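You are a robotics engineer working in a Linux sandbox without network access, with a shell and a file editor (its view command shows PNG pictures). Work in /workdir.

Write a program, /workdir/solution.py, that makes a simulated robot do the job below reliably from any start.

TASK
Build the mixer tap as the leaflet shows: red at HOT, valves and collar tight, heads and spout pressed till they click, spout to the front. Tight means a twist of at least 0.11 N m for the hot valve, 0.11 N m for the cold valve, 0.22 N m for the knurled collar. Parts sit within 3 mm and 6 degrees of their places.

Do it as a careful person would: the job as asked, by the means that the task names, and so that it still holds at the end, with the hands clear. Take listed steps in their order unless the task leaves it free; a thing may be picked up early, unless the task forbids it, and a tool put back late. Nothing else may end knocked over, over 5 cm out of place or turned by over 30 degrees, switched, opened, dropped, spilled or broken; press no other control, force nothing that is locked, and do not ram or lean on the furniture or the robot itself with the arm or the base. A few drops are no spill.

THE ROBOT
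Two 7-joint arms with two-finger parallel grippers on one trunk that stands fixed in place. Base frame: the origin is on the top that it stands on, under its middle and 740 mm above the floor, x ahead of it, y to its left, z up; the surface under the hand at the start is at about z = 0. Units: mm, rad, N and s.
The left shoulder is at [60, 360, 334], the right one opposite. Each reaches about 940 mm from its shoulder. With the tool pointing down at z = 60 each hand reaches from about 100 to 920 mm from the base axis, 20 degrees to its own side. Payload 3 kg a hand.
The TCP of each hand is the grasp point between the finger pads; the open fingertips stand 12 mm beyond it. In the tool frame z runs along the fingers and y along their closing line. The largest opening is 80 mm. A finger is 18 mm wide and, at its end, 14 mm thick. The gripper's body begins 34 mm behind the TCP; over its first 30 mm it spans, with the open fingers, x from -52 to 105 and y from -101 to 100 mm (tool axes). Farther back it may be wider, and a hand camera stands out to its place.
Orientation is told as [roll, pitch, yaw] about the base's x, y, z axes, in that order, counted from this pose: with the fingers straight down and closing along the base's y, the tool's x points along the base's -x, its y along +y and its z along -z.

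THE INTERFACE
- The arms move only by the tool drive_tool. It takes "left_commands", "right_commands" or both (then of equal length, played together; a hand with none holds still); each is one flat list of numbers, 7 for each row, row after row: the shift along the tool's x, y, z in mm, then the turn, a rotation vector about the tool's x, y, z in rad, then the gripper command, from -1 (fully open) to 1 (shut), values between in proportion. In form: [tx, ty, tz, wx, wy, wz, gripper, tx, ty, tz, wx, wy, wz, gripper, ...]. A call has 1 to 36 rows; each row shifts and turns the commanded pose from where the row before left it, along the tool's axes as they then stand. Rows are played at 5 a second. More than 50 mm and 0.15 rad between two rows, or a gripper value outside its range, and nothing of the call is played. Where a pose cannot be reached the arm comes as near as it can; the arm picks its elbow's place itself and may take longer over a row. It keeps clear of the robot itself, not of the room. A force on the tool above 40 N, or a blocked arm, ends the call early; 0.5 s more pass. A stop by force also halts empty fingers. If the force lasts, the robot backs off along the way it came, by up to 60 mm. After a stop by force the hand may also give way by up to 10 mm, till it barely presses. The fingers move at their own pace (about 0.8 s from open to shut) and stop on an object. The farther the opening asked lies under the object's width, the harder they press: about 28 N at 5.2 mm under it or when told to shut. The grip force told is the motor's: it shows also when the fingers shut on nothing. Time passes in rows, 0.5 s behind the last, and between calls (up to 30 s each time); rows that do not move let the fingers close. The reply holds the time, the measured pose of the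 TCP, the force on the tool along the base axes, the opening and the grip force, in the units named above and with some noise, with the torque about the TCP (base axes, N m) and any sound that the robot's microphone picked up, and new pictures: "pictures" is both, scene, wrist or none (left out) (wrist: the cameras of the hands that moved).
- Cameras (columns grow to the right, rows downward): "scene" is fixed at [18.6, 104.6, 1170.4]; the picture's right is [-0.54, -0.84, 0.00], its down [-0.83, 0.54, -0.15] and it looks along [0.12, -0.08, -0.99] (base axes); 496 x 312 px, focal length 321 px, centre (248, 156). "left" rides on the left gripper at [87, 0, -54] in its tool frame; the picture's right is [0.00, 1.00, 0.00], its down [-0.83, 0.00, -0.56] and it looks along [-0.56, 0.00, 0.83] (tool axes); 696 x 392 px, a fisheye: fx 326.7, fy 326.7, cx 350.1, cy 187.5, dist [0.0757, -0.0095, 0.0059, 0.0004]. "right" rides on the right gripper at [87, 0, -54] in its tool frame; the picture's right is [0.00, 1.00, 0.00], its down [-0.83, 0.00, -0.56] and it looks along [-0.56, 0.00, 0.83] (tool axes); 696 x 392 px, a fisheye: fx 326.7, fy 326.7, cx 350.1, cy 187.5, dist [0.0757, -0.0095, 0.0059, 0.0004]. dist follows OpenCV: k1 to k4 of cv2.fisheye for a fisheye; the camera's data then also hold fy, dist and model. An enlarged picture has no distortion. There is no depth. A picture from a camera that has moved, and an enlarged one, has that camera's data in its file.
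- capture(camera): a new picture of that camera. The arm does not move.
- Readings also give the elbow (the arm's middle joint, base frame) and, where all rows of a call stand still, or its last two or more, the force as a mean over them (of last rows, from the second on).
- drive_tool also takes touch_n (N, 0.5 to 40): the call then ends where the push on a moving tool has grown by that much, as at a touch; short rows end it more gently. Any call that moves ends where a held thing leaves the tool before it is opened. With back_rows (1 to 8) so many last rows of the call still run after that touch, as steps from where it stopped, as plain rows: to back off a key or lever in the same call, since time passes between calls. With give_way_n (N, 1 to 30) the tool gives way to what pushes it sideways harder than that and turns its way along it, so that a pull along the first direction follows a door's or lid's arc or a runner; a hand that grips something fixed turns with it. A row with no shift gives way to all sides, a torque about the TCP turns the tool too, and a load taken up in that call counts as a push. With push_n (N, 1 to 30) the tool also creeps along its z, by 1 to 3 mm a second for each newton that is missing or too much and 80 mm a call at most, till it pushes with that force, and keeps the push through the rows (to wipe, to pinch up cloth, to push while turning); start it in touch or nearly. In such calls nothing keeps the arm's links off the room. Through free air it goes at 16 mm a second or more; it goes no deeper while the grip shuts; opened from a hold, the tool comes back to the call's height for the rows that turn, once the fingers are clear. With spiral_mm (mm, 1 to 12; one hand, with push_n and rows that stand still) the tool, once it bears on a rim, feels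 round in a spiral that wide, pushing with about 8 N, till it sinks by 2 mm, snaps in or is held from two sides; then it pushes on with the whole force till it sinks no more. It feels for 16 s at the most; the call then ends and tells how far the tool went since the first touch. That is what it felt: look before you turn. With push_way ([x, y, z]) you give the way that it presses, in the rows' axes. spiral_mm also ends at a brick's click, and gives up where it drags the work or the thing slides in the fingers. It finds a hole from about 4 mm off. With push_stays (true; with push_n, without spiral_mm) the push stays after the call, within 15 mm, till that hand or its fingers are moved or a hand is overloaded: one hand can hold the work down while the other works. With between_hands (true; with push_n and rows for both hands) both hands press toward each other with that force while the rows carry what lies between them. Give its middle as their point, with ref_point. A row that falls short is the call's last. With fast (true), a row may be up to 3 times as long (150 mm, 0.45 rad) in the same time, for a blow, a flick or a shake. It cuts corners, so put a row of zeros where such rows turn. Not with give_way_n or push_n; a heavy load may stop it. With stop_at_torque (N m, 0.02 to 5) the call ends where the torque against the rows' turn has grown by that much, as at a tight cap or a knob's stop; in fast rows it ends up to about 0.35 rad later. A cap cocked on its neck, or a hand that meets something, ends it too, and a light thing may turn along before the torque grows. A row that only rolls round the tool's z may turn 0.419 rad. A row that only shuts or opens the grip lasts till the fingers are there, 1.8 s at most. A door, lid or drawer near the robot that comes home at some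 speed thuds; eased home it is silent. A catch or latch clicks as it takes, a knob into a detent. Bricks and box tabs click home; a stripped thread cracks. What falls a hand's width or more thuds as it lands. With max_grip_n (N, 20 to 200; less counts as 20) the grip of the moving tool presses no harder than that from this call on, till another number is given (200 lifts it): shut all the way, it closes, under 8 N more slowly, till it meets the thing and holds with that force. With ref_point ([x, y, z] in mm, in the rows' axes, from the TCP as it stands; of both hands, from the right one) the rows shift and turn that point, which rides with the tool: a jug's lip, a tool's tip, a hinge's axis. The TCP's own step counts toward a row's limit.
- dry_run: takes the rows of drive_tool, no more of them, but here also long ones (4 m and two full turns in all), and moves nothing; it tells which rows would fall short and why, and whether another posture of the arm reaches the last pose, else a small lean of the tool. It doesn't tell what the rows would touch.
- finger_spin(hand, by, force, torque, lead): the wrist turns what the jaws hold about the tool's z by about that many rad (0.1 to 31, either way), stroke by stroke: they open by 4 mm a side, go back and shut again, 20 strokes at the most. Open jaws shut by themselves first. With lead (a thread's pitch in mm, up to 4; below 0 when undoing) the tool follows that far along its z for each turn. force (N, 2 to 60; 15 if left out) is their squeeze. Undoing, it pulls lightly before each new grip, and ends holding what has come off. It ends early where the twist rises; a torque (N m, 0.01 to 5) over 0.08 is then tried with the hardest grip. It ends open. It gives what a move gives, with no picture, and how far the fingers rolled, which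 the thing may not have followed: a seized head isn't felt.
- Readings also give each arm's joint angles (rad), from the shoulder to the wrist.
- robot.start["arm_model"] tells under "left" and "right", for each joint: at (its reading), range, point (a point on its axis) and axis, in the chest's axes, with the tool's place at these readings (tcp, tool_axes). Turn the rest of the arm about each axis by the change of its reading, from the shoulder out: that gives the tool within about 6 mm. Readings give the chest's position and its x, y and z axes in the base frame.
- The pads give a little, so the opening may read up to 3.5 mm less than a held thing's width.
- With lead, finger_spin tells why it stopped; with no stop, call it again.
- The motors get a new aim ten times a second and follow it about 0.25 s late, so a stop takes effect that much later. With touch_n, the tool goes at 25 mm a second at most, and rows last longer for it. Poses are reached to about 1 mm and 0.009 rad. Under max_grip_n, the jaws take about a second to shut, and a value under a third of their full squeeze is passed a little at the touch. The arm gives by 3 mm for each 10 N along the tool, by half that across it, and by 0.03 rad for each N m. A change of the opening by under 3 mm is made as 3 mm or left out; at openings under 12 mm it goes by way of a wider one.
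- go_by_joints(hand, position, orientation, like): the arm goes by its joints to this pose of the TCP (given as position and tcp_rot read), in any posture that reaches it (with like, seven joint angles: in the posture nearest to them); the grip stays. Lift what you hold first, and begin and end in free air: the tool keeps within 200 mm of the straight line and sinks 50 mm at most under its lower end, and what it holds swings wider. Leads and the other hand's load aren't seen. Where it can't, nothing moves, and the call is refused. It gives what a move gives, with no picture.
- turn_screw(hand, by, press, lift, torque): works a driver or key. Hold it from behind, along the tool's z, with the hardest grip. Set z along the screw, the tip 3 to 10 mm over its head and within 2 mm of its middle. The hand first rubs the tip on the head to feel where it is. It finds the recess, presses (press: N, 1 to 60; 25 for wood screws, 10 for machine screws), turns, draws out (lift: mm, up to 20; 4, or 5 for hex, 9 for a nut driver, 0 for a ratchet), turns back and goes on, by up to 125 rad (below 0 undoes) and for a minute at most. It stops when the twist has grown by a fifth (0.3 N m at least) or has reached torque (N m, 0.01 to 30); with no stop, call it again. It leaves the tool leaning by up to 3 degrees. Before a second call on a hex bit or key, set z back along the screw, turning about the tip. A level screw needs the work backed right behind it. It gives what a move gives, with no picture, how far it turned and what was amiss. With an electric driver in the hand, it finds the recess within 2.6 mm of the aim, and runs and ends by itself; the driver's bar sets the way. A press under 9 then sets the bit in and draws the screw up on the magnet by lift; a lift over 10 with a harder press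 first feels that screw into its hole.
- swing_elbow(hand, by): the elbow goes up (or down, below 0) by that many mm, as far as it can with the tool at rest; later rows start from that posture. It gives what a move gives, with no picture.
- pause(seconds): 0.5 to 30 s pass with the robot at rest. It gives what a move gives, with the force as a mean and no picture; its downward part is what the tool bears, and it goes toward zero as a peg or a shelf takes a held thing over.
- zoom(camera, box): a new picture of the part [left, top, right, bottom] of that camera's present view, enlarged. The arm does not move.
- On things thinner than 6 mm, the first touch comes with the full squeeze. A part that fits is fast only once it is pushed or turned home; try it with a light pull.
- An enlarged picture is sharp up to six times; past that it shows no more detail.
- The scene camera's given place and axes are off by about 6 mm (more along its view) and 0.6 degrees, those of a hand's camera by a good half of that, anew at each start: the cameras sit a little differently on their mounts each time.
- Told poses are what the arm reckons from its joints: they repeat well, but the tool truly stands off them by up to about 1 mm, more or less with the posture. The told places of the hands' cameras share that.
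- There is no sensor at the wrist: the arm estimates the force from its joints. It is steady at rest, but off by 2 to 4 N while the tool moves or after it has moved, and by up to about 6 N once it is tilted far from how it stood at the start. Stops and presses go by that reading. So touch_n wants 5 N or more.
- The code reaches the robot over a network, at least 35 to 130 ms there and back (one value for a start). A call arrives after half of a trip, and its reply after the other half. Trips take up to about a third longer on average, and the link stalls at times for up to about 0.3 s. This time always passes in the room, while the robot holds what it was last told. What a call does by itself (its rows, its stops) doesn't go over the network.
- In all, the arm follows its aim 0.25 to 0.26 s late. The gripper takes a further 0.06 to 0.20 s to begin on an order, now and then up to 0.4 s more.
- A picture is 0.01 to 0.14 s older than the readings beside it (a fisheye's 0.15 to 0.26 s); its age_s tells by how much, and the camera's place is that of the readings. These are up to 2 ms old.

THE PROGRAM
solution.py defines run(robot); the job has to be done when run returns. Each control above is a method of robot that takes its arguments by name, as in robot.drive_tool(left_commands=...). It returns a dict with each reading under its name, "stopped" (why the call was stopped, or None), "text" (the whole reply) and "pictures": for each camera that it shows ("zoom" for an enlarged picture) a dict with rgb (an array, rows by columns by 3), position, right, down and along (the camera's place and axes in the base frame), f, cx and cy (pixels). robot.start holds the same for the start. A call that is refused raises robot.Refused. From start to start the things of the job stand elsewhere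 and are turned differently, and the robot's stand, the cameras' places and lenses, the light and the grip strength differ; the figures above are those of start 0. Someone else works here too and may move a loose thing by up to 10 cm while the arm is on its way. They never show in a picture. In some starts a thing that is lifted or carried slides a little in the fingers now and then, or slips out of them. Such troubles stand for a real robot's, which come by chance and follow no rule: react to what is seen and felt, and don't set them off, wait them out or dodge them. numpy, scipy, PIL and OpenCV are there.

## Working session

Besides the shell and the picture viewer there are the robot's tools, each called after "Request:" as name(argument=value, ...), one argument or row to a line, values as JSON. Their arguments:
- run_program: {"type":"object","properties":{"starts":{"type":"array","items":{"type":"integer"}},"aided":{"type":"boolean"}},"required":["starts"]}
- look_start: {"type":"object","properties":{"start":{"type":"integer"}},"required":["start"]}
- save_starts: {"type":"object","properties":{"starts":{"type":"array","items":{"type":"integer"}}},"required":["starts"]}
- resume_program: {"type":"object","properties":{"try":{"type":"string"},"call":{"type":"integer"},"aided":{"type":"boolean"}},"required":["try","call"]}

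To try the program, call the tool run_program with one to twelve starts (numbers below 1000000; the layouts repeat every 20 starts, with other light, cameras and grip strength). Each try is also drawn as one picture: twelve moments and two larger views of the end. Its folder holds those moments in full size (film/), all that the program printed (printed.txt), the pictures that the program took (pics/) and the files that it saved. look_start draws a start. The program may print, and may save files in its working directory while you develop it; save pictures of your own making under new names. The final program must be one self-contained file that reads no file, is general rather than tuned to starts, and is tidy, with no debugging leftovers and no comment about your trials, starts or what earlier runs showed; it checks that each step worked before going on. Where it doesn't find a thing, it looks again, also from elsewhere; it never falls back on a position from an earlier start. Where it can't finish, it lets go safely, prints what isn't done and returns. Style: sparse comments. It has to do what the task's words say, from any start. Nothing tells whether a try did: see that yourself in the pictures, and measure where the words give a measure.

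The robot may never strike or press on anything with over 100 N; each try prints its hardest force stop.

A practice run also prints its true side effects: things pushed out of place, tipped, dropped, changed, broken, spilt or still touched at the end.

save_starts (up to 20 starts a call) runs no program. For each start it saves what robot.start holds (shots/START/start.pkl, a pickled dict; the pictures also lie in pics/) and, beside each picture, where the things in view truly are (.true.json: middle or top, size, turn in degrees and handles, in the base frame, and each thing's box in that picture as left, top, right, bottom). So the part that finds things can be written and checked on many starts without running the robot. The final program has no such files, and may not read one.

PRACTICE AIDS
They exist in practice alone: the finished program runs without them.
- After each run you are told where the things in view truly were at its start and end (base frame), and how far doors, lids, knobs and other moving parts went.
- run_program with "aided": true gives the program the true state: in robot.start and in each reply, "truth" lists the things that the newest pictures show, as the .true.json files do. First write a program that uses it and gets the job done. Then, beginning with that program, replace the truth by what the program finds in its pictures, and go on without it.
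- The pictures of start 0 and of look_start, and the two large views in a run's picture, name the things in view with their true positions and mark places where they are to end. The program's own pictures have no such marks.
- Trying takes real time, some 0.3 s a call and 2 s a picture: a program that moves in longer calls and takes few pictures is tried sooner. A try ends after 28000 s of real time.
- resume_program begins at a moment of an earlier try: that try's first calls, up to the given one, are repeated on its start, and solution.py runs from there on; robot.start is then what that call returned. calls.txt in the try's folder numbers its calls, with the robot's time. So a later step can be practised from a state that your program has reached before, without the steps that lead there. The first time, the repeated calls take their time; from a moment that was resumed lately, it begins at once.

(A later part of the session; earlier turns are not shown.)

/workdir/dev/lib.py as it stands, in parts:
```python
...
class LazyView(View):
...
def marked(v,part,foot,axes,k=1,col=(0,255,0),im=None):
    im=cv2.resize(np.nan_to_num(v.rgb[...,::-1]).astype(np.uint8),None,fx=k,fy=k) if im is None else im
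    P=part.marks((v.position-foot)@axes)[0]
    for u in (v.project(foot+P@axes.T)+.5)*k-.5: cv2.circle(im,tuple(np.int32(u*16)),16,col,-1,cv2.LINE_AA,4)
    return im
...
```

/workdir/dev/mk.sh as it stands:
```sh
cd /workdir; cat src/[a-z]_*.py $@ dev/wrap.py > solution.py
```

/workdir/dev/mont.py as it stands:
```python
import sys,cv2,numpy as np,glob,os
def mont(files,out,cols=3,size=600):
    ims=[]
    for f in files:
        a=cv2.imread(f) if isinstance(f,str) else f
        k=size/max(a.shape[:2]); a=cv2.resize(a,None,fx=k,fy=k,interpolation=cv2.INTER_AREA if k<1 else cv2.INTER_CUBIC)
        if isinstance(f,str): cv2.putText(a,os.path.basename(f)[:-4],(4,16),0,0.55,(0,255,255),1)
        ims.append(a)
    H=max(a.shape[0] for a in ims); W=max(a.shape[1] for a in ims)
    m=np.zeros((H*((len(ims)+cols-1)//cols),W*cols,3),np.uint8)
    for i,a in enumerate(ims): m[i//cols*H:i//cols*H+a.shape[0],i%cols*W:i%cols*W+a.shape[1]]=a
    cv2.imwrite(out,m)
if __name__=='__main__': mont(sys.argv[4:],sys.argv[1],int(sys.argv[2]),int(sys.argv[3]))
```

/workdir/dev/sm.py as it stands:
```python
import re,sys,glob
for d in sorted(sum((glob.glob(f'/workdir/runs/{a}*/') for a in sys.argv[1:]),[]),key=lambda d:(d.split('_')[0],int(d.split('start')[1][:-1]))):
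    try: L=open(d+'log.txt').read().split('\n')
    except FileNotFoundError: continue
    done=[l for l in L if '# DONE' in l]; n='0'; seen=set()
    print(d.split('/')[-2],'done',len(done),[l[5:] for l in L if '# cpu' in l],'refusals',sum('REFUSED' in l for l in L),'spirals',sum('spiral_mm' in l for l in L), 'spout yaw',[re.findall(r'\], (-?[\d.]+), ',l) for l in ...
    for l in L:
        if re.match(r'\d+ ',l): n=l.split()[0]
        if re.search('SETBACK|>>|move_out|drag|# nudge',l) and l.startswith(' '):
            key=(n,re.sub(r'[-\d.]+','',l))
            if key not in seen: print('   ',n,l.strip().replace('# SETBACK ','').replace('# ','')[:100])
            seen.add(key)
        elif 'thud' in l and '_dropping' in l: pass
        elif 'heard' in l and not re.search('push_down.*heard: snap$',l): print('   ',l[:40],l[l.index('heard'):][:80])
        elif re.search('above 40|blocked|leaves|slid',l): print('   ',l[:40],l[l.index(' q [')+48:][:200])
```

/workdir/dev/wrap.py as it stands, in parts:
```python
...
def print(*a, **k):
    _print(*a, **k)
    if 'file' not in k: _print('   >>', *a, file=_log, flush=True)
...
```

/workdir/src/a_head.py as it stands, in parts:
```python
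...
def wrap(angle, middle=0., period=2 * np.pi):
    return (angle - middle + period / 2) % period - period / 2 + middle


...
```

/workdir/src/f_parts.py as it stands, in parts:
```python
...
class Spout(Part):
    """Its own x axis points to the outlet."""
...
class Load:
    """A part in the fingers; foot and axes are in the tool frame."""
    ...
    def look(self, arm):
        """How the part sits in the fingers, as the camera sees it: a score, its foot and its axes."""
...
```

Request:
run_program(
  starts=[0,6,8,16,19,17],
  aided=true,
)

```text
start 0: the program ran to its end; ended at 1302 s after 812 calls; force stops 0; side effects: none; picture: runs/036_start0/film.png
truly, at the start (base frame, mm): valve shroud middle [186.0, 77.0, 22.0], turned -69.0 degrees; spout bush middle [124.0, 192.0, 13.0], turned 69.0 degrees; hot valve middle [384.0, 489.0, 11.0], turned -19.0 degrees; hot tap head middle [366.0, -278.0, 16.0], turned 123.0 degrees; cold valve middle [315.0, 363.0, 33.0], turned -90.0 degrees; cold tap head middle [250.0, -230.0, 16.0], turned 176.0 degrees; knurled collar middle [193.0, 6.0, 10.0], turned -77.0 degrees; swan neck spout middle [317.0, -150.0, 115.0], turned -90.0 degrees; leaflet middle [578.0, 74.0, 133.0], turned -93.0 degrees; thread tape reel middle [740.0, -410.0, 8.0], turned -90.0 degrees
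truly, at the end (base frame, mm): valve shroud middle [275.0, 191.0, 104.0], turned 123.0 degrees; valve shroud middle [275.0, 10.0, 104.0], turned 173.0 degrees; spout bush middle [275.0, 100.0, 103.0], turned 52.0 degrees; hot tap head middle [275.0, 190.0, 143.0], turned 110.0 degrees; cold tap head middle [275.0, 10.0, 143.0], turned -10.0 degrees; knurled collar middle [193.0, 6.0, 10.0], turned -77.0 degrees; swan neck spout middle [317.0, -142.0, 114.0], turned -94.0 degrees
Stopped: no hand can get at the collar. Not fitted: collar, spout.

start 6: the program ran to its end; ended at 1359 s after 849 calls; force stops 4, the hardest at 44 N; side effects: none; picture: runs/036_start6/film.png
truly, at the start (base frame, mm): valve shroud middle [375.0, 291.0, 22.0], turned -36.0 degrees; valve shroud middle [210.0, 319.0, 22.0], turned 98.0 degrees; spout bush middle [211.0, 563.0, 13.0], turned 146.0 degrees; hot valve middle [315.0, 418.0, 33.0], turned -90.0 degrees; hot tap head middle [326.0, -248.0, 16.0], turned -87.0 degrees; cold valve middle [315.0, 363.0, 33.0], turned -90.0 degrees; cold tap head middle [206.0, -273.0, 16.0], turned -114.0 degrees; knurled collar middle [105.0, -38.0, 10.0], turned -125.0 degrees; swan neck spout middle [317.0, -150.0, 115.0], turned -90.0 degrees; leaflet middle [566.0, 40.0, 133.0], turned -76.0 degrees
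truly, at the end (base frame, mm): valve shroud middle [275.0, 190.0, 104.0], turned -51.0 degrees; valve shroud middle [274.0, 10.0, 104.0], turned 7.0 degrees; spout bush middle [275.0, 100.0, 102.0], turned -79.0 degrees; hot valve middle [275.0, 190.0, 113.0], turned -104.0 degrees; hot tap head middle [275.0, 190.0, 143.0], turned -102.0 degrees; cold valve middle [275.0, 10.0, 113.0], turned -114.0 degrees; cold tap head middle [275.0, 10.0, 143.0], turned -106.0 degrees; knurled collar middle [275.0, 100.0, 109.0], turned 179.0 degrees; swan neck spout middle [216.0, 98.0, 195.0], turned -88.0 degrees
Stopped: the spout does not point to the front. Not fitted: spout.

start 8: the program ran to its end; ended at 1463 s after 919 calls; force stops 0; side effects: none; picture: runs/036_start8/film.png
truly, at the start (base frame, mm): valve shroud middle [206.0, 161.0, 22.0], turned 167.0 degrees; valve shroud middle [60.0, -102.0, 22.0], turned 144.0 degrees; spout bush middle [415.0, -68.0, 13.0], turned -124.0 degrees; hot valve middle [315.0, 118.0, 33.0], turned -90.0 degrees; hot tap head middle [358.0, -571.0, 16.0], turned -51.0 degrees; cold valve middle [306.0, -29.0, 11.0], turned 95.0 degrees; cold tap head middle [267.0, -551.0, 16.0], turned -105.0 degrees; knurled collar middle [185.0, -334.0, 10.0], turned -56.0 degrees; swan neck spout middle [317.0, -450.0, 115.0], turned -90.0 degrees; leaflet middle [609.0, -101.0, 133.0], turned -78.0 degrees
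truly, at the end (base frame, mm): valve shroud middle [276.0, -109.0, 104.0], turned -28.0 degrees; valve shroud middle [275.0, -290.0, 104.0], turned -111.0 degrees; spout bush middle [275.0, -200.0, 103.0], turned -154.0 degrees; hot tap head middle [275.0, -110.0, 143.0], turned 69.0 degrees; cold tap head middle [275.0, -290.0, 143.0], turned -45.0 degrees; knurled collar middle [275.0, -200.0, 109.0], turned 60.0 degrees; swan neck spout middle [216.0, -199.0, 195.0], turned -91.0 degrees

start 16: the program ran to its end; ended at 1334 s after 875 calls; force stops 7, the hardest at 44 N; side effects: none; picture: runs/036_start16/film.png
truly, at the start (base frame, mm): valve shroud middle [80.0, 134.0, 22.0], turned -34.0 degrees; valve shroud middle [464.0, 243.0, 22.0], turned 94.0 degrees; spout bush middle [370.0, 232.0, 13.0], turned -101.0 degrees; hot valve middle [413.0, 551.0, 11.0], turned 21.0 degrees; hot tap head middle [358.0, -241.0, 16.0], turned -118.0 degrees; cold valve middle [315.0, 363.0, 33.0], turned -90.0 degrees; cold tap head middle [105.0, -190.0, 16.0], turned -130.0 degrees; knurled collar middle [114.0, -97.0, 10.0], turned -105.0 degrees; swan neck spout middle [317.0, -150.0, 115.0], turned -90.0 degrees; leaflet middle [605.0, 54.0, 133.0], turned -91.0 degrees; thread tape reel middle [740.0, -410.0, 8.0], turned -90.0 degrees
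truly, at the end (base frame, mm): valve shroud middle [276.0, 190.0, 104.0], turned -50.0 degrees; valve shroud middle [275.0, 10.0, 104.0], turned 79.0 degrees; spout bush middle [275.0, 100.0, 103.0], turned -148.0 degrees; hot valve middle [275.0, 190.0, 113.0], turned -150.0 degrees; hot tap head middle [275.0, 190.0, 143.0], turned -132.0 degrees; cold valve middle [275.0, 10.0, 113.0], turned -114.0 degrees; cold tap head middle [275.0, 10.0, 143.0], turned -146.0 degrees; knurled collar middle [275.0, 100.0, 109.0], turned 39.0 degrees; swan neck spout middle [216.0, 97.0, 195.0], turned -87.0 degrees
Stopped: the spout does not point to the front. Not fitted: spout.

start 19: the program ran to its end; ended at 1398 s after 883 calls; force stops 0; side effects: none; picture: runs/036_start19/film.png
truly, at the start (base frame, mm): valve shroud middle [185.0, 260.0, 22.0], turned 35.0 degrees; valve shroud middle [167.0, -41.0, 22.0], turned -151.0 degrees; spout bush middle [115.0, 176.0, 13.0], turned 140.0 degrees; hot valve middle [233.0, 332.0, 11.0], turned -76.0 degrees; hot tap head middle [347.0, -390.0, 16.0], turned -51.0 degrees; cold valve middle [315.0, 263.0, 33.0], turned -90.0 degrees; cold tap head middle [246.0, -321.0, 16.0], turned -58.0 degrees; knurled collar middle [208.0, -252.0, 10.0], turned -87.0 degrees; swan neck spout middle [317.0, -250.0, 115.0], turned -90.0 degrees; leaflet middle [562.0, -32.0, 133.0], turned -101.0 degrees; thread tape reel middle [740.0, -510.0, 8.0], turned -90.0 degrees
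truly, at the end (base frame, mm): valve shroud middle [276.0, 91.0, 104.0], turned -5.0 degrees; valve shroud middle [274.0, -89.0, 104.0], turned 29.0 degrees; spout bush middle [275.0, 0.0, 103.0], turned 122.0 degrees; hot tap head middle [275.0, 90.0, 143.0], turned -95.0 degrees; cold tap head middle [275.0, -90.0, 143.0], turned 63.0 degrees; knurled collar middle [275.0, 0.0, 109.0], turned 116.0 degrees; swan neck spout middle [216.0, 0.0, 195.0], turned -90.0 degrees

start 17: the program ran to its end; ended at 995 s after 624 calls; force stops 0; side effects: none; picture: runs/036_start17/film.png
truly, at the start (base frame, mm): valve shroud middle [321.0, -5.0, 22.0], turned -171.0 degrees; valve shroud middle [320.0, 128.0, 22.0], turned 175.0 degrees; spout bush middle [8.0, 195.0, 13.0], turned 42.0 degrees; hot valve middle [265.0, 368.0, 33.0], turned -90.0 degrees; hot tap head middle [267.0, -295.0, 16.0], turned -71.0 degrees; cold valve middle [265.0, 313.0, 33.0], turned -90.0 degrees; cold tap head middle [92.0, -167.0, 16.0], turned -67.0 degrees; knurled collar middle [163.0, -175.0, 10.0], turned -90.0 degrees; swan neck spout middle [267.0, -200.0, 115.0], turned -90.0 degrees; leaflet middle [534.0, -19.0, 133.0], turned -79.0 degrees; thread tape reel middle [690.0, -460.0, 8.0], turned -90.0 degrees
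truly, at the end (base frame, mm): valve shroud middle [224.0, -40.0, 104.0], turned 173.0 degrees; valve shroud middle [224.0, 140.0, 104.0], turned 161.0 degrees; spout bush middle [225.0, 50.0, 103.0], turned 30.0 degrees; hot valve middle [225.0, 140.0, 113.0], turned -128.0 degrees; hot tap head middle [225.0, 140.0, 143.0], turned -100.0 degrees; cold valve middle [225.0, -40.0, 113.0], turned -90.0 degrees; cold tap head middle [225.0, -40.0, 143.0], turned -114.0 degrees; knurled collar middle [163.0, -175.0, 10.0], turned -90.0 degrees; swan neck spout middle [267.0, -200.0, 115.0], turned -90.0 degrees
Stopped: no room at the collar. Not fitted: collar, spout.
```

```bash
cd /workdir; python dev/sm.py 036 | cut -c1-260 | head -70; grep -h "# front" runs/036*/log.txt | cut -c1-120 | head -30
```

```text
036_start0 done 7 ['cpu 333.42'] refusals 2 spirals 4 spout yaw []
    149 the cold valve slipped out of the fingers
    600 the cold head did not go home
    610 the cold head did not go home
    613 jump<travel<put_back go_by r  986.3  heard: thud stopped (right hand): the held thing left the tool; the commanded po
    613 the cold head slipped out of the fingers
    650 move_out cold head -0.1
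    677 move_out cold head -0.42
    683 the cold head has moved
    683 move_out cold head -0.41
    779 move_out collar -2.94
    788 the collar is not where it was
    809 no hand can get at the collar
    809 >> Stopped: no hand can get at the collar. Not fitted: collar, spout.
036_start6 done 8 ['cpu 122.48'] refusals 1 spirals 2 spout yaw []
    428 no free way for the right arm
    736 the spout does not point to the front
    748 the spout does not point to the front
    760 the spout does not point to the front
    776 the spout does not point to the front
    788 the spout does not point to the front
    804 the spout does not point to the front
    819 the spout does not point to the front
    832 the spout does not point to the front
    846 the spout does not point to the front
    846 >> Stopped: the spout does not point to the front. Not fitted: spout.
036_start8 done 9 ['cpu 127.24'] refusals 0 spirals 1 spout yaw [['-91.0']]
    268 move_out cold valve -2.77
    274 no room at the cold valve
    274 move_out cold valve -3.03
    307 the cold valve has moved
    718 the collar is not where it was
036_start16 done 8 ['cpu 62.18'] refusals 1 spirals 1 spout yaw []
    772 the spout does not point to the front
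    784 the spout does not point to the front
    796 the spout does not point to the front
    808 the spout does not point to the front
    822 the spout does not point to the front
    834 the spout does not point to the front
    846 the spout does not point to the front
    860 the spout does not point to the front
    872 the spout does not point to the front
    872 >> Stopped: the spout does not point to the front. Not fitted: spout.
036_start17 done 7 ['cpu 88.26'] refusals 1 spirals 2 spout yaw []
    584 the left hand met something
    591 no room at the collar
    595 no room at the collar
    599 no room at the collar
    603 no room at the collar
    607 no room at the collar
    611 no room at the collar
    615 no room at the collar
    619 no room at the collar
    619 >> Stopped: no room at the collar. Not fitted: collar, spout.
036_start19 done 9 ['cpu 87.17'] refusals 6 spirals 1 spout yaw [['-90.0']]
    306 move_out hot valve -1.15
   # front [ 0.22 -3.52  0.11] 22.0 [ 0.7 -1.1  1.1]
   # front [ 0.02 -3.32 -0.99] 22.2 [ -2.8 -37.5   3.9]
   # front [ 0.32 -3.42  1.11] 22.0 [ 0.2 -1.   1.1]
   # front [-0.08 -3.12 -0.99] 22.0 [ -4.  -36.7   4. ]
   # front [ 0.02 -3.42  0.41] 21.8 [ 2.4 -0.3  2.4]
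   # front [ 0.02 -3.42 -0.19] 21.8 [ 1.7 -1.   1.7]
   # front [-0.28 -3.62  0.41] 22.0 [ 0.4 -1.6  1.6]
   # front [-0.28 -3.52 -0.19] 22.0 [ 1.1 -2.2  1.7]
   # front [-0.08 -3.32 -0.39] 21.8 [ 0.8 -1.8  1.1]
   # front [ 0.38 -0.3  -1.09] 21.8 [ 4.5 -8.2 -4.4]
   # front [-0.11 -3.5  -0.59] 21.7 [-1.1 -1.7  1. ]
   # front [ 0.59 -3.4  -0.39] 21.9 [ -2.2 -38.8   5.8]
   # front [ 0.79 -3.3  -1.39] 21.9 [  1.1 -36.7  -0.2]
   # front [-0.61 -3.5  -0.59] 21.7 [-1.7 -0.4 -0.2]
   # front [ 0.49 -3.4  -0.59] 21.8 [ -1.8 -37.3   8.3]
   # front [-0.31 -3.6   0.01] 21.7 [-0.8 -0.8 -1. ]
   # front [ 0.29 -3.4  -0.89] 21.9 [ -3.9 -37.7   3. ]
   # front [-0.01 -3.6  -0.59] 21.7 [-1.1 -2.3 -0.2]
   # front [ 0.29 -3.3  -0.39] 21.8 [ -0.9 -34.8   5.3]
   # front [-0.07  1.62 -0.49] 21.9 [-1.3 20.6  0.3]
```

```bash
cd /workdir; for r in 036_start6 036_start16 036_start19 036_start8 031_start12; do echo == $r; awk '/===== spout/{f=1} f' runs/$r/log.txt | grep -v "jump<\|dry_r\|zoom\|captu" | sed 's/ q \[.*\]//' | grep "hold\|updated\|insert\|lower\|short" | head -12 | cut -c1-250; done
```

```text
== 036_start6
   # hold 0.75 [-0.63 -0.04 -1.55] [-0.68 -0.81  1.02] TRUE off [ 1.2 -2.4 -1.2] tilt 2 vs 2
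   # updated TRUE off [ 1.8 -3.2 -0.4] tilt 2 vs 3
   # hold 0.4 [ 5.46 -0.8   5.63] [ 1.22  1.72 -0.56] TRUE off [ 1.6 -3.6 -0.4] tilt 0 vs 0
717 line<descend<lower drive r {'right_commands': 9, 'touch_n': 10} 1186.3 [275.5, 100.3, 271.1] [-0.001, 0.721, 1.065] F [-1.1, -4.6, -3.5] Tz -0.07 w 22.0
718 line<lower<insert drive r {'right_commands': 24, 'touch_n': 6} 1191.5 [275.2, 100.5, 228.5] [-0.002, 0.717, 1.065] F [-1.2, -4.7, -3.0] Tz -0.11 w 22.0 stopped in row 23 (right hand): the force on the tool changed by as much as was asked; the com
   # short [-0.36  0.08  1.85]
719 push_down<insert drive r {'right_commands': 10, 'push_n': 30, 'push_way': [-0.66, 0.0, 0.75], 'give_way_n': 3} 1194.1 [274.9, 100.2, 227.2] [0.0, 0.717, 1.066] F [0.3, -2.1, 24.1] Tz -0.04 w 22.0 heard: snap
720 set_opening<let_go<insert drive r  1196.2 [274.9, 100.2, 227.2] [0.0, 0.717, 1.066] F [-0.8, -5.6, -2.5] Tz -0.07 w 38.0
== 036_start16
   # hold 0.64 [-1.6   0.13 -2.15] [-0.73 -1.02  0.87] TRUE off [ 0.8 -2.2 -1.5] tilt 2 vs 2
   # updated TRUE off [ 2.  -2.9 -0.4] tilt 2 vs 2
   # hold 0.47 [-0.03 -0.52  1.98] [0.03 0.52 0.13] TRUE off [ 2.2 -3.9 -0.5] tilt 0 vs 0
753 line<descend<lower drive r {'right_commands': 9, 'touch_n': 10} 1176.6 [274.6, 100.0, 270.5] [-0.007, 0.712, 1.07] F [0.5, 0.2, -1.9] Tz -0.22 w 22.0
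754 settle<descend<lower drive r  1177.3 [274.5, 99.9, 271.0] [-0.007, 0.712, 1.07] F [0.6, 0.4, -1.8] Tz -0.31 w 22.0
755 settle<descend<lower drive r  1178.2 [274.9, 99.8, 270.4] [-0.002, 0.717, 1.074] F [-0.2, 0.2, -1.3] Tz -0.22 w 22.0
756 line<lower<insert drive r {'right_commands': 23, 'touch_n': 6} 1183.4 [274.3, 99.5, 228.4] [-0.007, 0.721, 1.061] F [-0.2, 1.1, -1.3] Tz -0.1 w 22.0 stopped in row 23 (right hand): the force on the tool changed by as much as was asked; the comman
   # short [-0.83 -0.15  1.77]
757 push_down<insert drive r {'right_commands': 10, 'push_n': 30, 'push_way': [-0.66, 0.01, 0.75], 'give_way_n': 3} 1186.0 [274.5, 99.7, 226.7] [0.002, 0.721, 1.068] F [-0.4, -1.4, 27.7] Tz -0.23 w 22.0 heard: snap
758 set_opening<let_go<insert drive r  1187.5 [274.5, 99.7, 226.7] [0.002, 0.721, 1.068] F [0.9, 0.6, 0.9] Tz -0.22 w 38.1
== 036_start19
   # hold 0.74 [0.48 0.07 0.49] [-0.36  0.2   0.21] TRUE off [ 0.3 -1.8 -2.4] tilt 3 vs 3
   # updated TRUE off [ 0.3 -1.8 -2.2] tilt 3 vs 3
   # hold 0.6 [ 0.42 -0.56 -0.43] [ 0.31 -0.05  0.04] TRUE off [ 1.2 -1.4 -1.8] tilt 0 vs 0
   # updated TRUE off [ 0.7 -1.3 -1.7] tilt 0 vs 0
853 line<descend<lower drive r {'right_commands': 9, 'touch_n': 10} 1357.0 [274.9, -1.7, 271.1] [0.003, 0.691, 1.054] F [1.1, -0.9, -0.2] Tz 0.15 w 22.0
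854 settle<descend<lower drive r  1357.8 [274.4, -0.6, 270.5] [-0.009, 0.695, 1.047] F [3.3, 0.1, -1.9] Tz 0.0 w 22.0
855 line<lower<insert drive r {'right_commands': 23, 'touch_n': 6} 1363.0 [274.6, 0.2, 228.2] [0.007, 0.7, 1.056] F [0.4, -3.0, 1.4] Tz 0.01 w 22.0 stopped in row 23 (right hand): the force on the tool changed by as much as was asked; the commanded p
   # short [-0.06  0.49  1.31]
856 push_down<insert drive r {'right_commands': 10, 'push_n': 30, 'push_way': [-0.64, -0.01, 0.76], 'give_way_n': 3} 1365.6 [275.4, 1.1, 226.8] [0.009, 0.697, 1.054] F [-0.4, -3.5, 26.7] Tz -0.03 w 22.0 heard: snap
857 set_opening<let_go<insert drive r  1368.0 [274.7, -0.3, 226.6] [0.002, 0.699, 1.051] F [2.4, -1.2, -0.4] Tz -0.25 w 38.0
== 036_start8
   # hold 0.63 [0.38 2.66 0.28] [-1.58 -0.13  0.44] TRUE off [-1.7  0.2  0.9] tilt 3 vs 4
   # updated TRUE off [-1.8 -1.3  1.8] tilt 3 vs 3
   # hold 0.47 [1.01 1.49 4.13] [-0.88  0.78 -0.01] TRUE off [-3.  -1.2  1.6] tilt 1 vs 0
892 line<descend<lower drive r {'right_commands': 9, 'touch_n': 10} 1421.7 [275.9, -200.5, 270.2] [-0.023, 0.705, 1.056] F [0.0, 1.2, -0.3] Tz -0.14 w 21.9
893 settle<descend<lower drive r  1422.4 [275.3, -199.1, 270.9] [-0.021, 0.705, 1.056] F [-0.7, 0.8, -0.9] Tz -0.11 w 21.9
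894 settle<descend<lower drive r  1423.2 [275.4, -199.4, 270.4] [-0.021, 0.705, 1.056] F [-0.8, 0.4, -1.2] Tz -0.12 w 21.9
895 line<lower<insert drive r {'right_commands': 23, 'touch_n': 6} 1428.0 [275.6, -199.8, 232.3] [-0.026, 0.703, 1.052] F [-0.4, 1.4, -1.1] Tz -0.22 w 21.9 stopped in row 21 (right hand): the force on the tool changed by as much as was asked; the com
   # short [-0.12 -0.26  5.82]
896 push_down<insert drive r {'right_commands': 10, 'push_n': 30, 'push_way': [-0.65, 0.02, 0.76], 'give_way_n': 3} 1430.5 [275.7, -198.2, 228.6] [-0.018, 0.709, 1.057] F [-0.8, 0.8, 24.2] Tz -0.12 w 21.9 heard: snap
897 set_opening<let_go<insert drive r  1432.5 [275.7, -198.2, 228.6] [-0.016, 0.709, 1.057] F [-0.8, 0.6, 1.6] Tz -0.1 w 38.1
== 031_start12
   # hold 0.74 [ 1.57 -0.11  2.15] [-3.63  0.56  4.39] TRUE off [-2.1  1.3 -5.2] tilt 3 vs 4
   # updated TRUE off [ 1.1 -1.4 -3. ] tilt 3 vs 4
   # hold 0.57 [-0.63  0.08  1.39] [-5.05  0.32  5.94] TRUE off [ 1.3 -2.1 -3.2] tilt 1 vs 0
   # updated TRUE off [ 8.2 -4.8  1. ] tilt 1 vs 0
807 line<descend<lower drive r {'right_commands': 9, 'touch_n': 10} 1296.3 [274.4, 100.4, 273.4] [0.0, 0.688, 1.29] F [1.0, -0.5, -1.9] Tz 0.0 w 22.0
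808 settle<descend<lower drive r  1297.1 [274.3, 100.8, 273.3] [-0.004, 0.679, 1.281] F [0.6, -0.3, -3.3] Tz -0.05 w 22.0
809 settle<descend<lower drive r  1297.9 [274.1, 102.0, 272.6] [-0.004, 0.679, 1.281] F [1.1, -0.5, -3.7] Tz -0.13 w 22.0
810 settle<descend<lower drive r  1298.8 [274.1, 101.5, 273.4] [0.0, 0.69, 1.284] F [0.7, -0.1, -3.6] Tz -0.15 w 22.0
811 settle<descend<lower drive r  1299.6 [275.2, 101.5, 272.7] [-0.002, 0.679, 1.283] F [1.3, 0.8, -3.9] Tz -0.1 w 22.0
812 line<lower<insert drive r {'right_commands': 23, 'touch_n': 6} 1304.8 [274.8, 100.9, 228.5] [-0.002, 0.679, 1.283] F [0.2, -0.1, -0.9] Tz 0.14 w 22.0
   # short [ 0.12 -0.6  -0.65]
813 push_down<insert drive r {'right_commands': 10, 'push_n': 30, 'push_way': [-0.63, 0.0, 0.78], 'give_way_n': 3} 1307.5 [275.2, 99.9, 227.0] [0.0, 0.684, 1.283] F [1.8, -0.9, 27.3] Tz 0.1 w 22.0 heard: snap
```

```bash
cd /workdir; cat dev/mkres.sh; cat dev/res.py | cut -c1-200; cat > solution.py <<'E'
import pickle, numpy as np
def run(robot):
    r=robot.capture(camera='scene'); s=r['pictures']['scene']; st=robot.start
    side=min(('left','right'),key=lambda k:st[k+'_position'][2]); p=np.array(st[side+'_position'])+[-60,0,30]
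    d=p-np.array(s['position']); z=d@s['along']; u,v=s['cx']+s['f']*(d@s['right'])/z,s['cy']+s['f']*(d@s['down'])/z
    Z=robot.zoom(camera='scene',box=[int(u-45),int(v-45),int(u+45),int(v+45)])
    o=[robot.capture(camera=k)['pictures'][k] for k in ('left','right')]
    pickle.dump((s,Z['pictures']['zoom'],o,r.get('truth')),open('z.pkl','wb'))
E
```

```text
# mkres.sh RUN CALL : build a solution that resumes from state_CALL.pkl
cd /workdir; python -c "print('STATE =',open('runs/$1/state_$2.pkl','rb').read())" > tmp/state.py; sh dev/mk.sh tmp/state.py dev/res.py $3

def _resumed_build(self):
    import pickle
    st = pickle.loads(STATE)
    parts = {p.name: p for p in self.undone}
    for n, (f, a) in st['parts'].items(): parts[n].foot, parts[n].axes = f, a
    for arm in self.arms: arm.mount, arm.mount_axes = st['mounts'][arm.side]
    self.room.solids = {k: [Solid(*s) for s in v] for k, v in st['solids'].items()}
    b = self.bench; b.centre, b.axes, b.block = st['bench']; b.bare = np.kron(st['bare'], np.ones((20, 20), bool))[:GRID.shape[0], :GRID.shape[1]]
    b.loose = [parts[n] for n in st['loose']]; self.undone = [parts[n] for n in st['undone']]
    for part in list(self.undone): self.persist(self.fit, part)
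Builder.build = _resumed_build
_init = Builder.__init__
def _resumed_init(self, robot):
    robot.start['pictures'] = {s: robot.robot.capture(camera=s)['pictures'][s] for s in OTHER}; robot.n += 2
    _init(self, robot)
Builder.__init__ = _resumed_init
```

Request:
resume_program(
  try="036_start6",
  call=717,
  aided=true,
)

```text
start 6: the program ran to its end; ended at 1183 s after 4 calls; force stops 0; side effects: mx spout is still touched; picture: runs/037_start6/film.png
truly, at the start (base frame, mm): valve shroud middle [375.0, 291.0, 22.0], turned -36.0 degrees; valve shroud middle [210.0, 319.0, 22.0], turned 98.0 degrees; spout bush middle [211.0, 563.0, 13.0], turned 146.0 degrees; hot valve middle [315.0, 418.0, 33.0], turned -90.0 degrees; hot tap head middle [326.0, -248.0, 16.0], turned -87.0 degrees; cold valve middle [315.0, 363.0, 33.0], turned -90.0 degrees; cold tap head middle [206.0, -273.0, 16.0], turned -114.0 degrees; knurled collar middle [105.0, -38.0, 10.0], turned -125.0 degrees; swan neck spout middle [317.0, -150.0, 115.0], turned -90.0 degrees; leaflet middle [566.0, 40.0, 133.0], turned -76.0 degrees
truly, at the end (base frame, mm): valve shroud middle [275.0, 190.0, 104.0], turned -51.0 degrees; valve shroud middle [274.0, 10.0, 104.0], turned 7.0 degrees; hot tap head middle [275.0, 190.0, 143.0], turned -102.0 degrees; cold tap head middle [275.0, 10.0, 143.0], turned -106.0 degrees; knurled collar middle [275.0, 100.0, 109.0], turned 180.0 degrees; swan neck spout middle [216.0, 97.0, 239.0], turned -88.0 degrees; leaflet middle [566.0, 40.0, 133.0], turned -76.0 degrees
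```

Request:
resume_program(
  try="036_start8",
  call=892,
  aided=true,
)

```text
start 8: the program ran to its end; ended at 1422 s after 4 calls; force stops 0; side effects: mx spout is still touched; picture: runs/038_start8/film.png
truly, at the start (base frame, mm): valve shroud middle [206.0, 161.0, 22.0], turned 167.0 degrees; valve shroud middle [60.0, -102.0, 22.0], turned 144.0 degrees; spout bush middle [415.0, -68.0, 13.0], turned -124.0 degrees; hot valve middle [315.0, 118.0, 33.0], turned -90.0 degrees; hot tap head middle [358.0, -571.0, 16.0], turned -51.0 degrees; cold valve middle [306.0, -29.0, 11.0], turned 95.0 degrees; cold tap head middle [267.0, -551.0, 16.0], turned -105.0 degrees; knurled collar middle [185.0, -334.0, 10.0], turned -56.0 degrees; swan neck spout middle [317.0, -450.0, 115.0], turned -90.0 degrees; leaflet middle [609.0, -101.0, 133.0], turned -78.0 degrees
truly, at the end (base frame, mm): valve shroud middle [276.0, -109.0, 104.0], turned -28.0 degrees; valve shroud middle [275.0, -290.0, 104.0], turned -111.0 degrees; spout bush middle [275.0, -200.0, 103.0], turned -154.0 degrees; hot tap head middle [275.0, -110.0, 143.0], turned 69.0 degrees; cold tap head middle [275.0, -290.0, 143.0], turned -45.0 degrees; knurled collar middle [275.0, -200.0, 109.0], turned 60.0 degrees; swan neck spout middle [216.0, -200.0, 234.0], turned -91.0 degrees; leaflet middle [609.0, -101.0, 133.0], turned -78.0 degrees
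```

```bash
cd /workdir; python - <<'E'
import pickle,cv2,numpy as np
rows=[]
for r in ('037_start6','038_start8'):
    s,z,o,t=pickle.load(open(f'runs/{r}/z.pkl','rb'))
    rows.append(np.hstack([cv2.resize(p['rgb'][...,::-1],(int(330*p['rgb'].shape[1]/p['rgb'].shape[0]),330)) for p in (z,o[0],o[1])]))
cv2.imwrite('tmp/a.png',np.vstack(rows))
E
```

```text
(no output)
```

View /workdir/tmp/a.png

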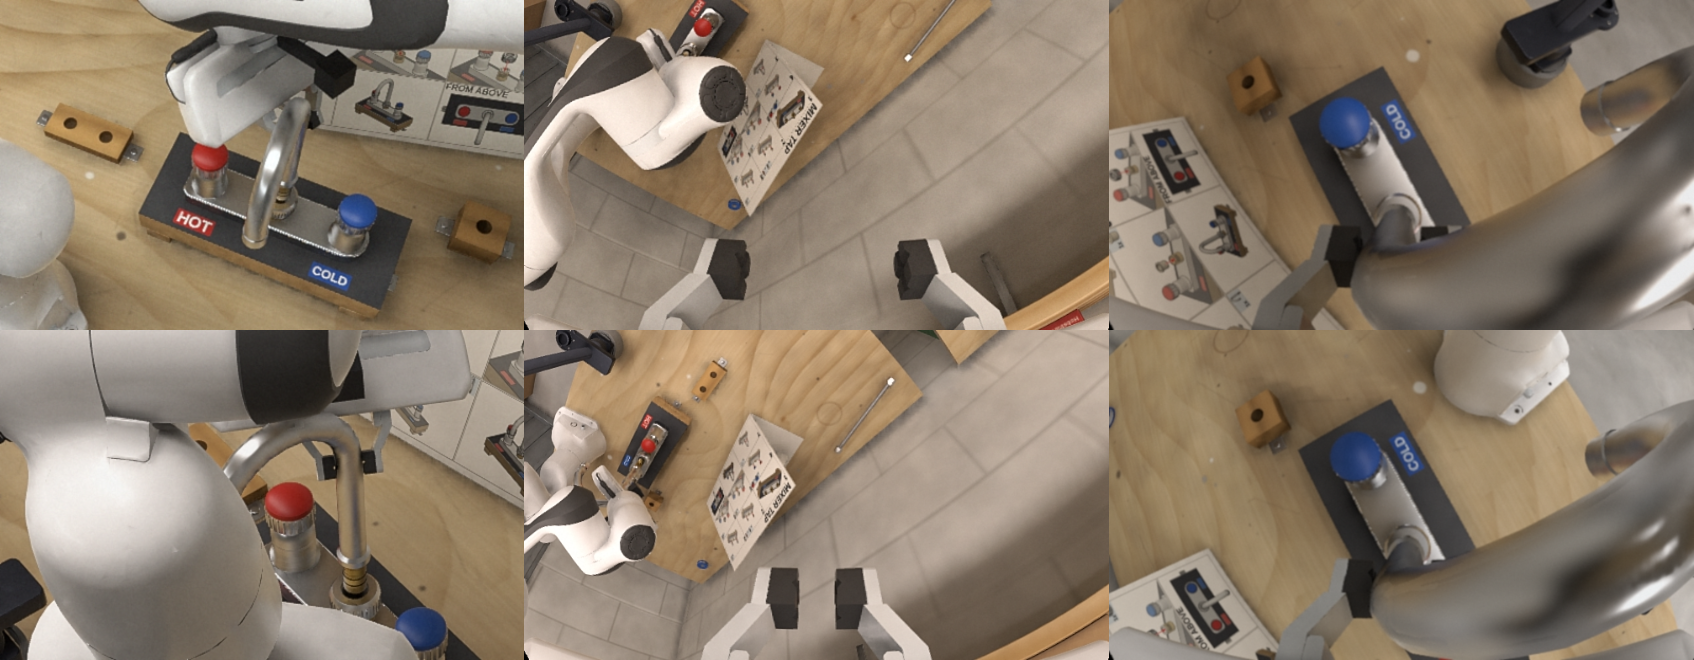

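```bash
cd /workdir/dev; tail -12 lib.py | cut -c1-220; cat > t_sph.py <<'E'
from lib import *
def collect():
    out=[]
    for f in sorted(glob.glob('../runs/0[2-9]*/views.pkl')):
        run=f.split('/')[2]
        for d in pickle.load(open(f,'rb')):
            if d.get('load') and d['load'][0]=='spout' and d.get('truth') and 'look' in d['who']:
                t=d['truth']; t=t['things'] if isinstance(t,dict) else t; t=[x for x in t if 'swan' in x['name']]
                if t: out.append(dict(d,run=run,truth=t[0]))
    pickle.dump(out,open('../data/spout_holds.pkl','wb'))
if 'c' in sys.argv: collect()
V=[LazyView(d) for d in pickle.load(open('../data/spout_holds.pkl','rb'))]
class A:
    def __init__(s,v): s.p,s.R,s.v=v.tool_p,v.tool_R,v
    def view_of(s,*a): return s.v
sp=Spout('spout',0); sp.foot=np.zeros(3); ims=[]
def yawerr(v,axes): a=v.tool_R@axes; return np.degrees(wrap(np.arctan2(a[1,0],a[0,0])-np.radians(v.truth['yaw']-90)))
if __name__=='__main__':
  for v in V:
    L=Load(sp,v.tool_p,v.tool_R); L.foot,L.axes=v.load[1:]
    s,f,a=L.look(A(v)); print(v.run,v.call,L.axes[:,0],'%.2f yaw err %.1f -> %.1f'%(s,yawerr(v,L.axes),yawerr(v,a)),f-L.foot,v.truth['centre']-(v.tool_p+v.tool_R@(f+a@[59,0,114.4])))
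    ims.append(marked(v,sp,v.tool_p+v.tool_R@f,v.tool_R@a))
  k=eval(sys.argv[-1]); ims=[ims[i] for i in k]
  cv2.imwrite('../tmp/a.png',np.vstack([np.hstack(ims[i:i+2]) for i in range(0,len(ims),2)]))
E
python t_sph.py c "[-1,-2,-3,-4,-7,-8]" | cat -n | cut -c3-170
```

```text
    def __init__(s,d): s.jpg=d.pop('rgb'); s.__dict__.update(d)
    rgb=property(lambda s: cv2.imdecode(s.jpg,1)[...,::-1].astype(np.float32))
def tag(v):
    im=np.ascontiguousarray(np.nan_to_num(v.rgb[...,::-1]).astype(np.uint8)); cv2.putText(im,f'{v.call} {v.who[v.who[0]=="view_of"]}',(8,34),0,1.1,(0,255,255),2); return im
def marked(v,part,foot,axes,k=1,col=(0,255,0),im=None):
    im=cv2.resize(np.nan_to_num(v.rgb[...,::-1]).astype(np.uint8),None,fx=k,fy=k) if im is None else im
    P=part.marks((v.position-foot)@axes)[0]
    for u in (v.project(foot+P@axes.T)+.5)*k-.5: cv2.circle(im,tuple(np.int32(u*16)),16,col,-1,cv2.LINE_AA,4)
    return im
def part_named(n):
    K={'valve':Valve,'shroud':Shroud,'head':Head,'bush':Bush,'collar':Collar,'spout':Spout}[n.split()[-1]]
    return K(n,0,{'hot':'red','cold':'blue'}[n.split()[0]] if K in (Valve,Head) else None)
   1	023_start17 60 [0.39 0.87 0.31] 0.71 yaw err -0.2 -> -0.5 [-4.29 -1.09  0.66] [-0.52 -0.35  0.85]
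   2	024_start17 18 [0.38 0.87 0.32] 0.63 yaw err 2.4 -> 1.9 [ 0.16 -0.18 -1.63] [-0.07  2.3  -0.89]
   3	024_start17 22 [0.34 0.89 0.3 ] 0.52 yaw err -0.1 -> 0.1 [-0.02 -0.43  0.77] [-0.06  0.52 -0.46]
   4	025_start10 777 [0.38 0.87 0.32] 0.83 yaw err 0.2 -> -0.4 [ 0.07 -0.03 -0.82] [-0.26  0.34 -0.36]
   5	025_start10 781 [0.37 0.87 0.32] 0.61 yaw err 0.2 -> 0.2 [ 0.12 -0.13  0.07] [ 0.31  0.4  -0.64]
   6	025_start4 675 [0.38 0.87 0.32] 0.68 yaw err 6.7 -> 6.2 [-0.35 -0.05 -1.3 ] [ 0.35  6.81 -5.1 ]
   7	025_start4 679 [0.31 0.92 0.25] 0.50 yaw err 0.9 -> 0.2 [ 0.74 -0.23  2.84] [ 0.3   1.02 -0.59]
   8	031_start11 855 [0.38 0.87 0.32] 0.85 yaw err 0.5 -> -0.4 [-0.86  0.1  -1.36] [ 0.43 -0.28 -0.72]
   9	031_start11 859 [0.37 0.88 0.31] 0.59 yaw err -0.1 -> 0.4 [ 1.32 -0.7   0.04] [ 0.39  0.75 -1.44]
  10	031_start12 800 [0.38 0.87 0.32] 0.66 yaw err 5.1 -> 4.8 [ 2.49 -0.13  0.88] [-0.06  6.19 -0.54]
  11	031_start12 804 [0.32 0.91 0.26] 0.57 yaw err -1.1 -> -1.0 [ 0.34 -0.11  0.27] [0.13 0.27 0.69]
  12	031_start13 859 [0.38 0.87 0.32] 0.87 yaw err 0.8 -> 0.3 [-1.78  0.71 -1.84] [-0.26  0.   -0.42]
  13	031_start13 863 [0.37 0.88 0.31] 0.63 yaw err 0.1 -> -0.0 [ 0.28 -0.59  0.36] [-0.04  0.02 -0.26]
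  14	031_start7 740 [0.38 0.87 0.32] 0.74 yaw err -2.9 -> -3.3 [-0.52  0.11 -1.12] [-0.31 -2.6  -1.28]
  15	031_start7 744 [0.4  0.85 0.35] 0.55 yaw err 0.2 -> 0.1 [ 0.48 -0.59  0.59] [-0.09  0.08 -0.26]
  16	031_start9 996 [0.38 0.87 0.32] 0.60 yaw err -1.3 -> -1.1 [-2.17 -0.07 -1.96] [ 0.25 -1.65 -1.47]
  17	031_start9 1000 [0.39 0.86 0.34] 0.64 yaw err -0.0 -> -0.1 [-0.1  -0.27  0.45] [ 0.56  0.72 -0.74]
  18	032_start10 441 [0.38 0.87 0.32] 0.81 yaw err -4.5 -> -4.0 [1.96 0.75 1.  ] [-51.8  -96.31 -44.11]
  19	032_start16 390 [0.38 0.87 0.32] 0.72 yaw err -1.0 -> -2.5 [-0.62  0.4  -0.49] [ 0.47 -3.1  -0.47]
  20	032_start17 356 [0.37 0.87 0.33] 0.73 yaw err 0.5 -> 0.3 [ 0.57  0.3  -0.01] [-0.41  0.19 -0.83]
  21	032_start2 379 [0.38 0.87 0.32] 0.64 yaw err 1.4 -> 0.5 [0.38 0.75 0.15] [-47.28 -95.3  -43.05]
  22	032_start4 331 [0.38 0.87 0.32] 0.78 yaw err -0.9 -> 0.2 [ 0.51  0.46 -0.92] [ 0.18  0.07 -1.69]
  23	032_start7 297 [0.38 0.87 0.32] 0.66 yaw err -1.0 -> -1.0 [ 0.12 -0.66 -3.17] [-53.71 -92.43 -43.45]
  24	036_start16 746 [0.38 0.87 0.32] 0.62 yaw err -1.5 -> -2.6 [-1.34  0.04 -2.28] [-0.23 -2.5  -0.99]
  25	036_start16 750 [0.36 0.88 0.31] 0.45 yaw err -3.0 -> -3.3 [-0.33 -0.28  1.44] [ 0.6  -2.95  0.56]
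  26	036_start19 846 [0.38 0.87 0.32] 0.75 yaw err 0.2 -> -0.2 [0.43 0.05 0.55] [ 0.24  0.14 -0.38]
  27	036_start19 850 [0.38 0.87 0.31] 0.57 yaw err -0.0 -> 0.1 [ 0.73 -0.59 -0.03] [-0.6  -0.02 -0.62]
  28	036_start6 710 [0.38 0.87 0.32] 0.73 yaw err -1.2 -> -2.1 [-0.35 -0.06 -1.5 ] [-0.   -2.34 -1.19]
  29	036_start6 714 [0.36 0.88 0.31] 0.38 yaw err -2.3 -> -1.3 [ 7.02 -0.86  8.29] [ 3.49  3.31 -0.16]
  30	036_start8 646 [0.38 0.87 0.32] 0.66 yaw err 2.5 -> 1.4 [ 2.64  0.54 -3.02] [ 0.42  1.75 -3.93]
  31	036_start8 688 [ 0.38 -0.87  0.32] 0.57 yaw err 0.8 -> 1.6 [-0.43 -3.1  -1.92] [-0.02  1.2  -4.62]
  32	036_start8 885 [0.38 0.86 0.32] 0.62 yaw err 2.7 -> 1.1 [0.54 2.67 0.02] [-0.47 -0.73 -5.17]
  33	036_start8 889 [0.38 0.88 0.3 ] 0.44 yaw err 1.1 -> 0.5 [0.87 0.22 3.99] [ 0.4   1.71 -3.52]
```

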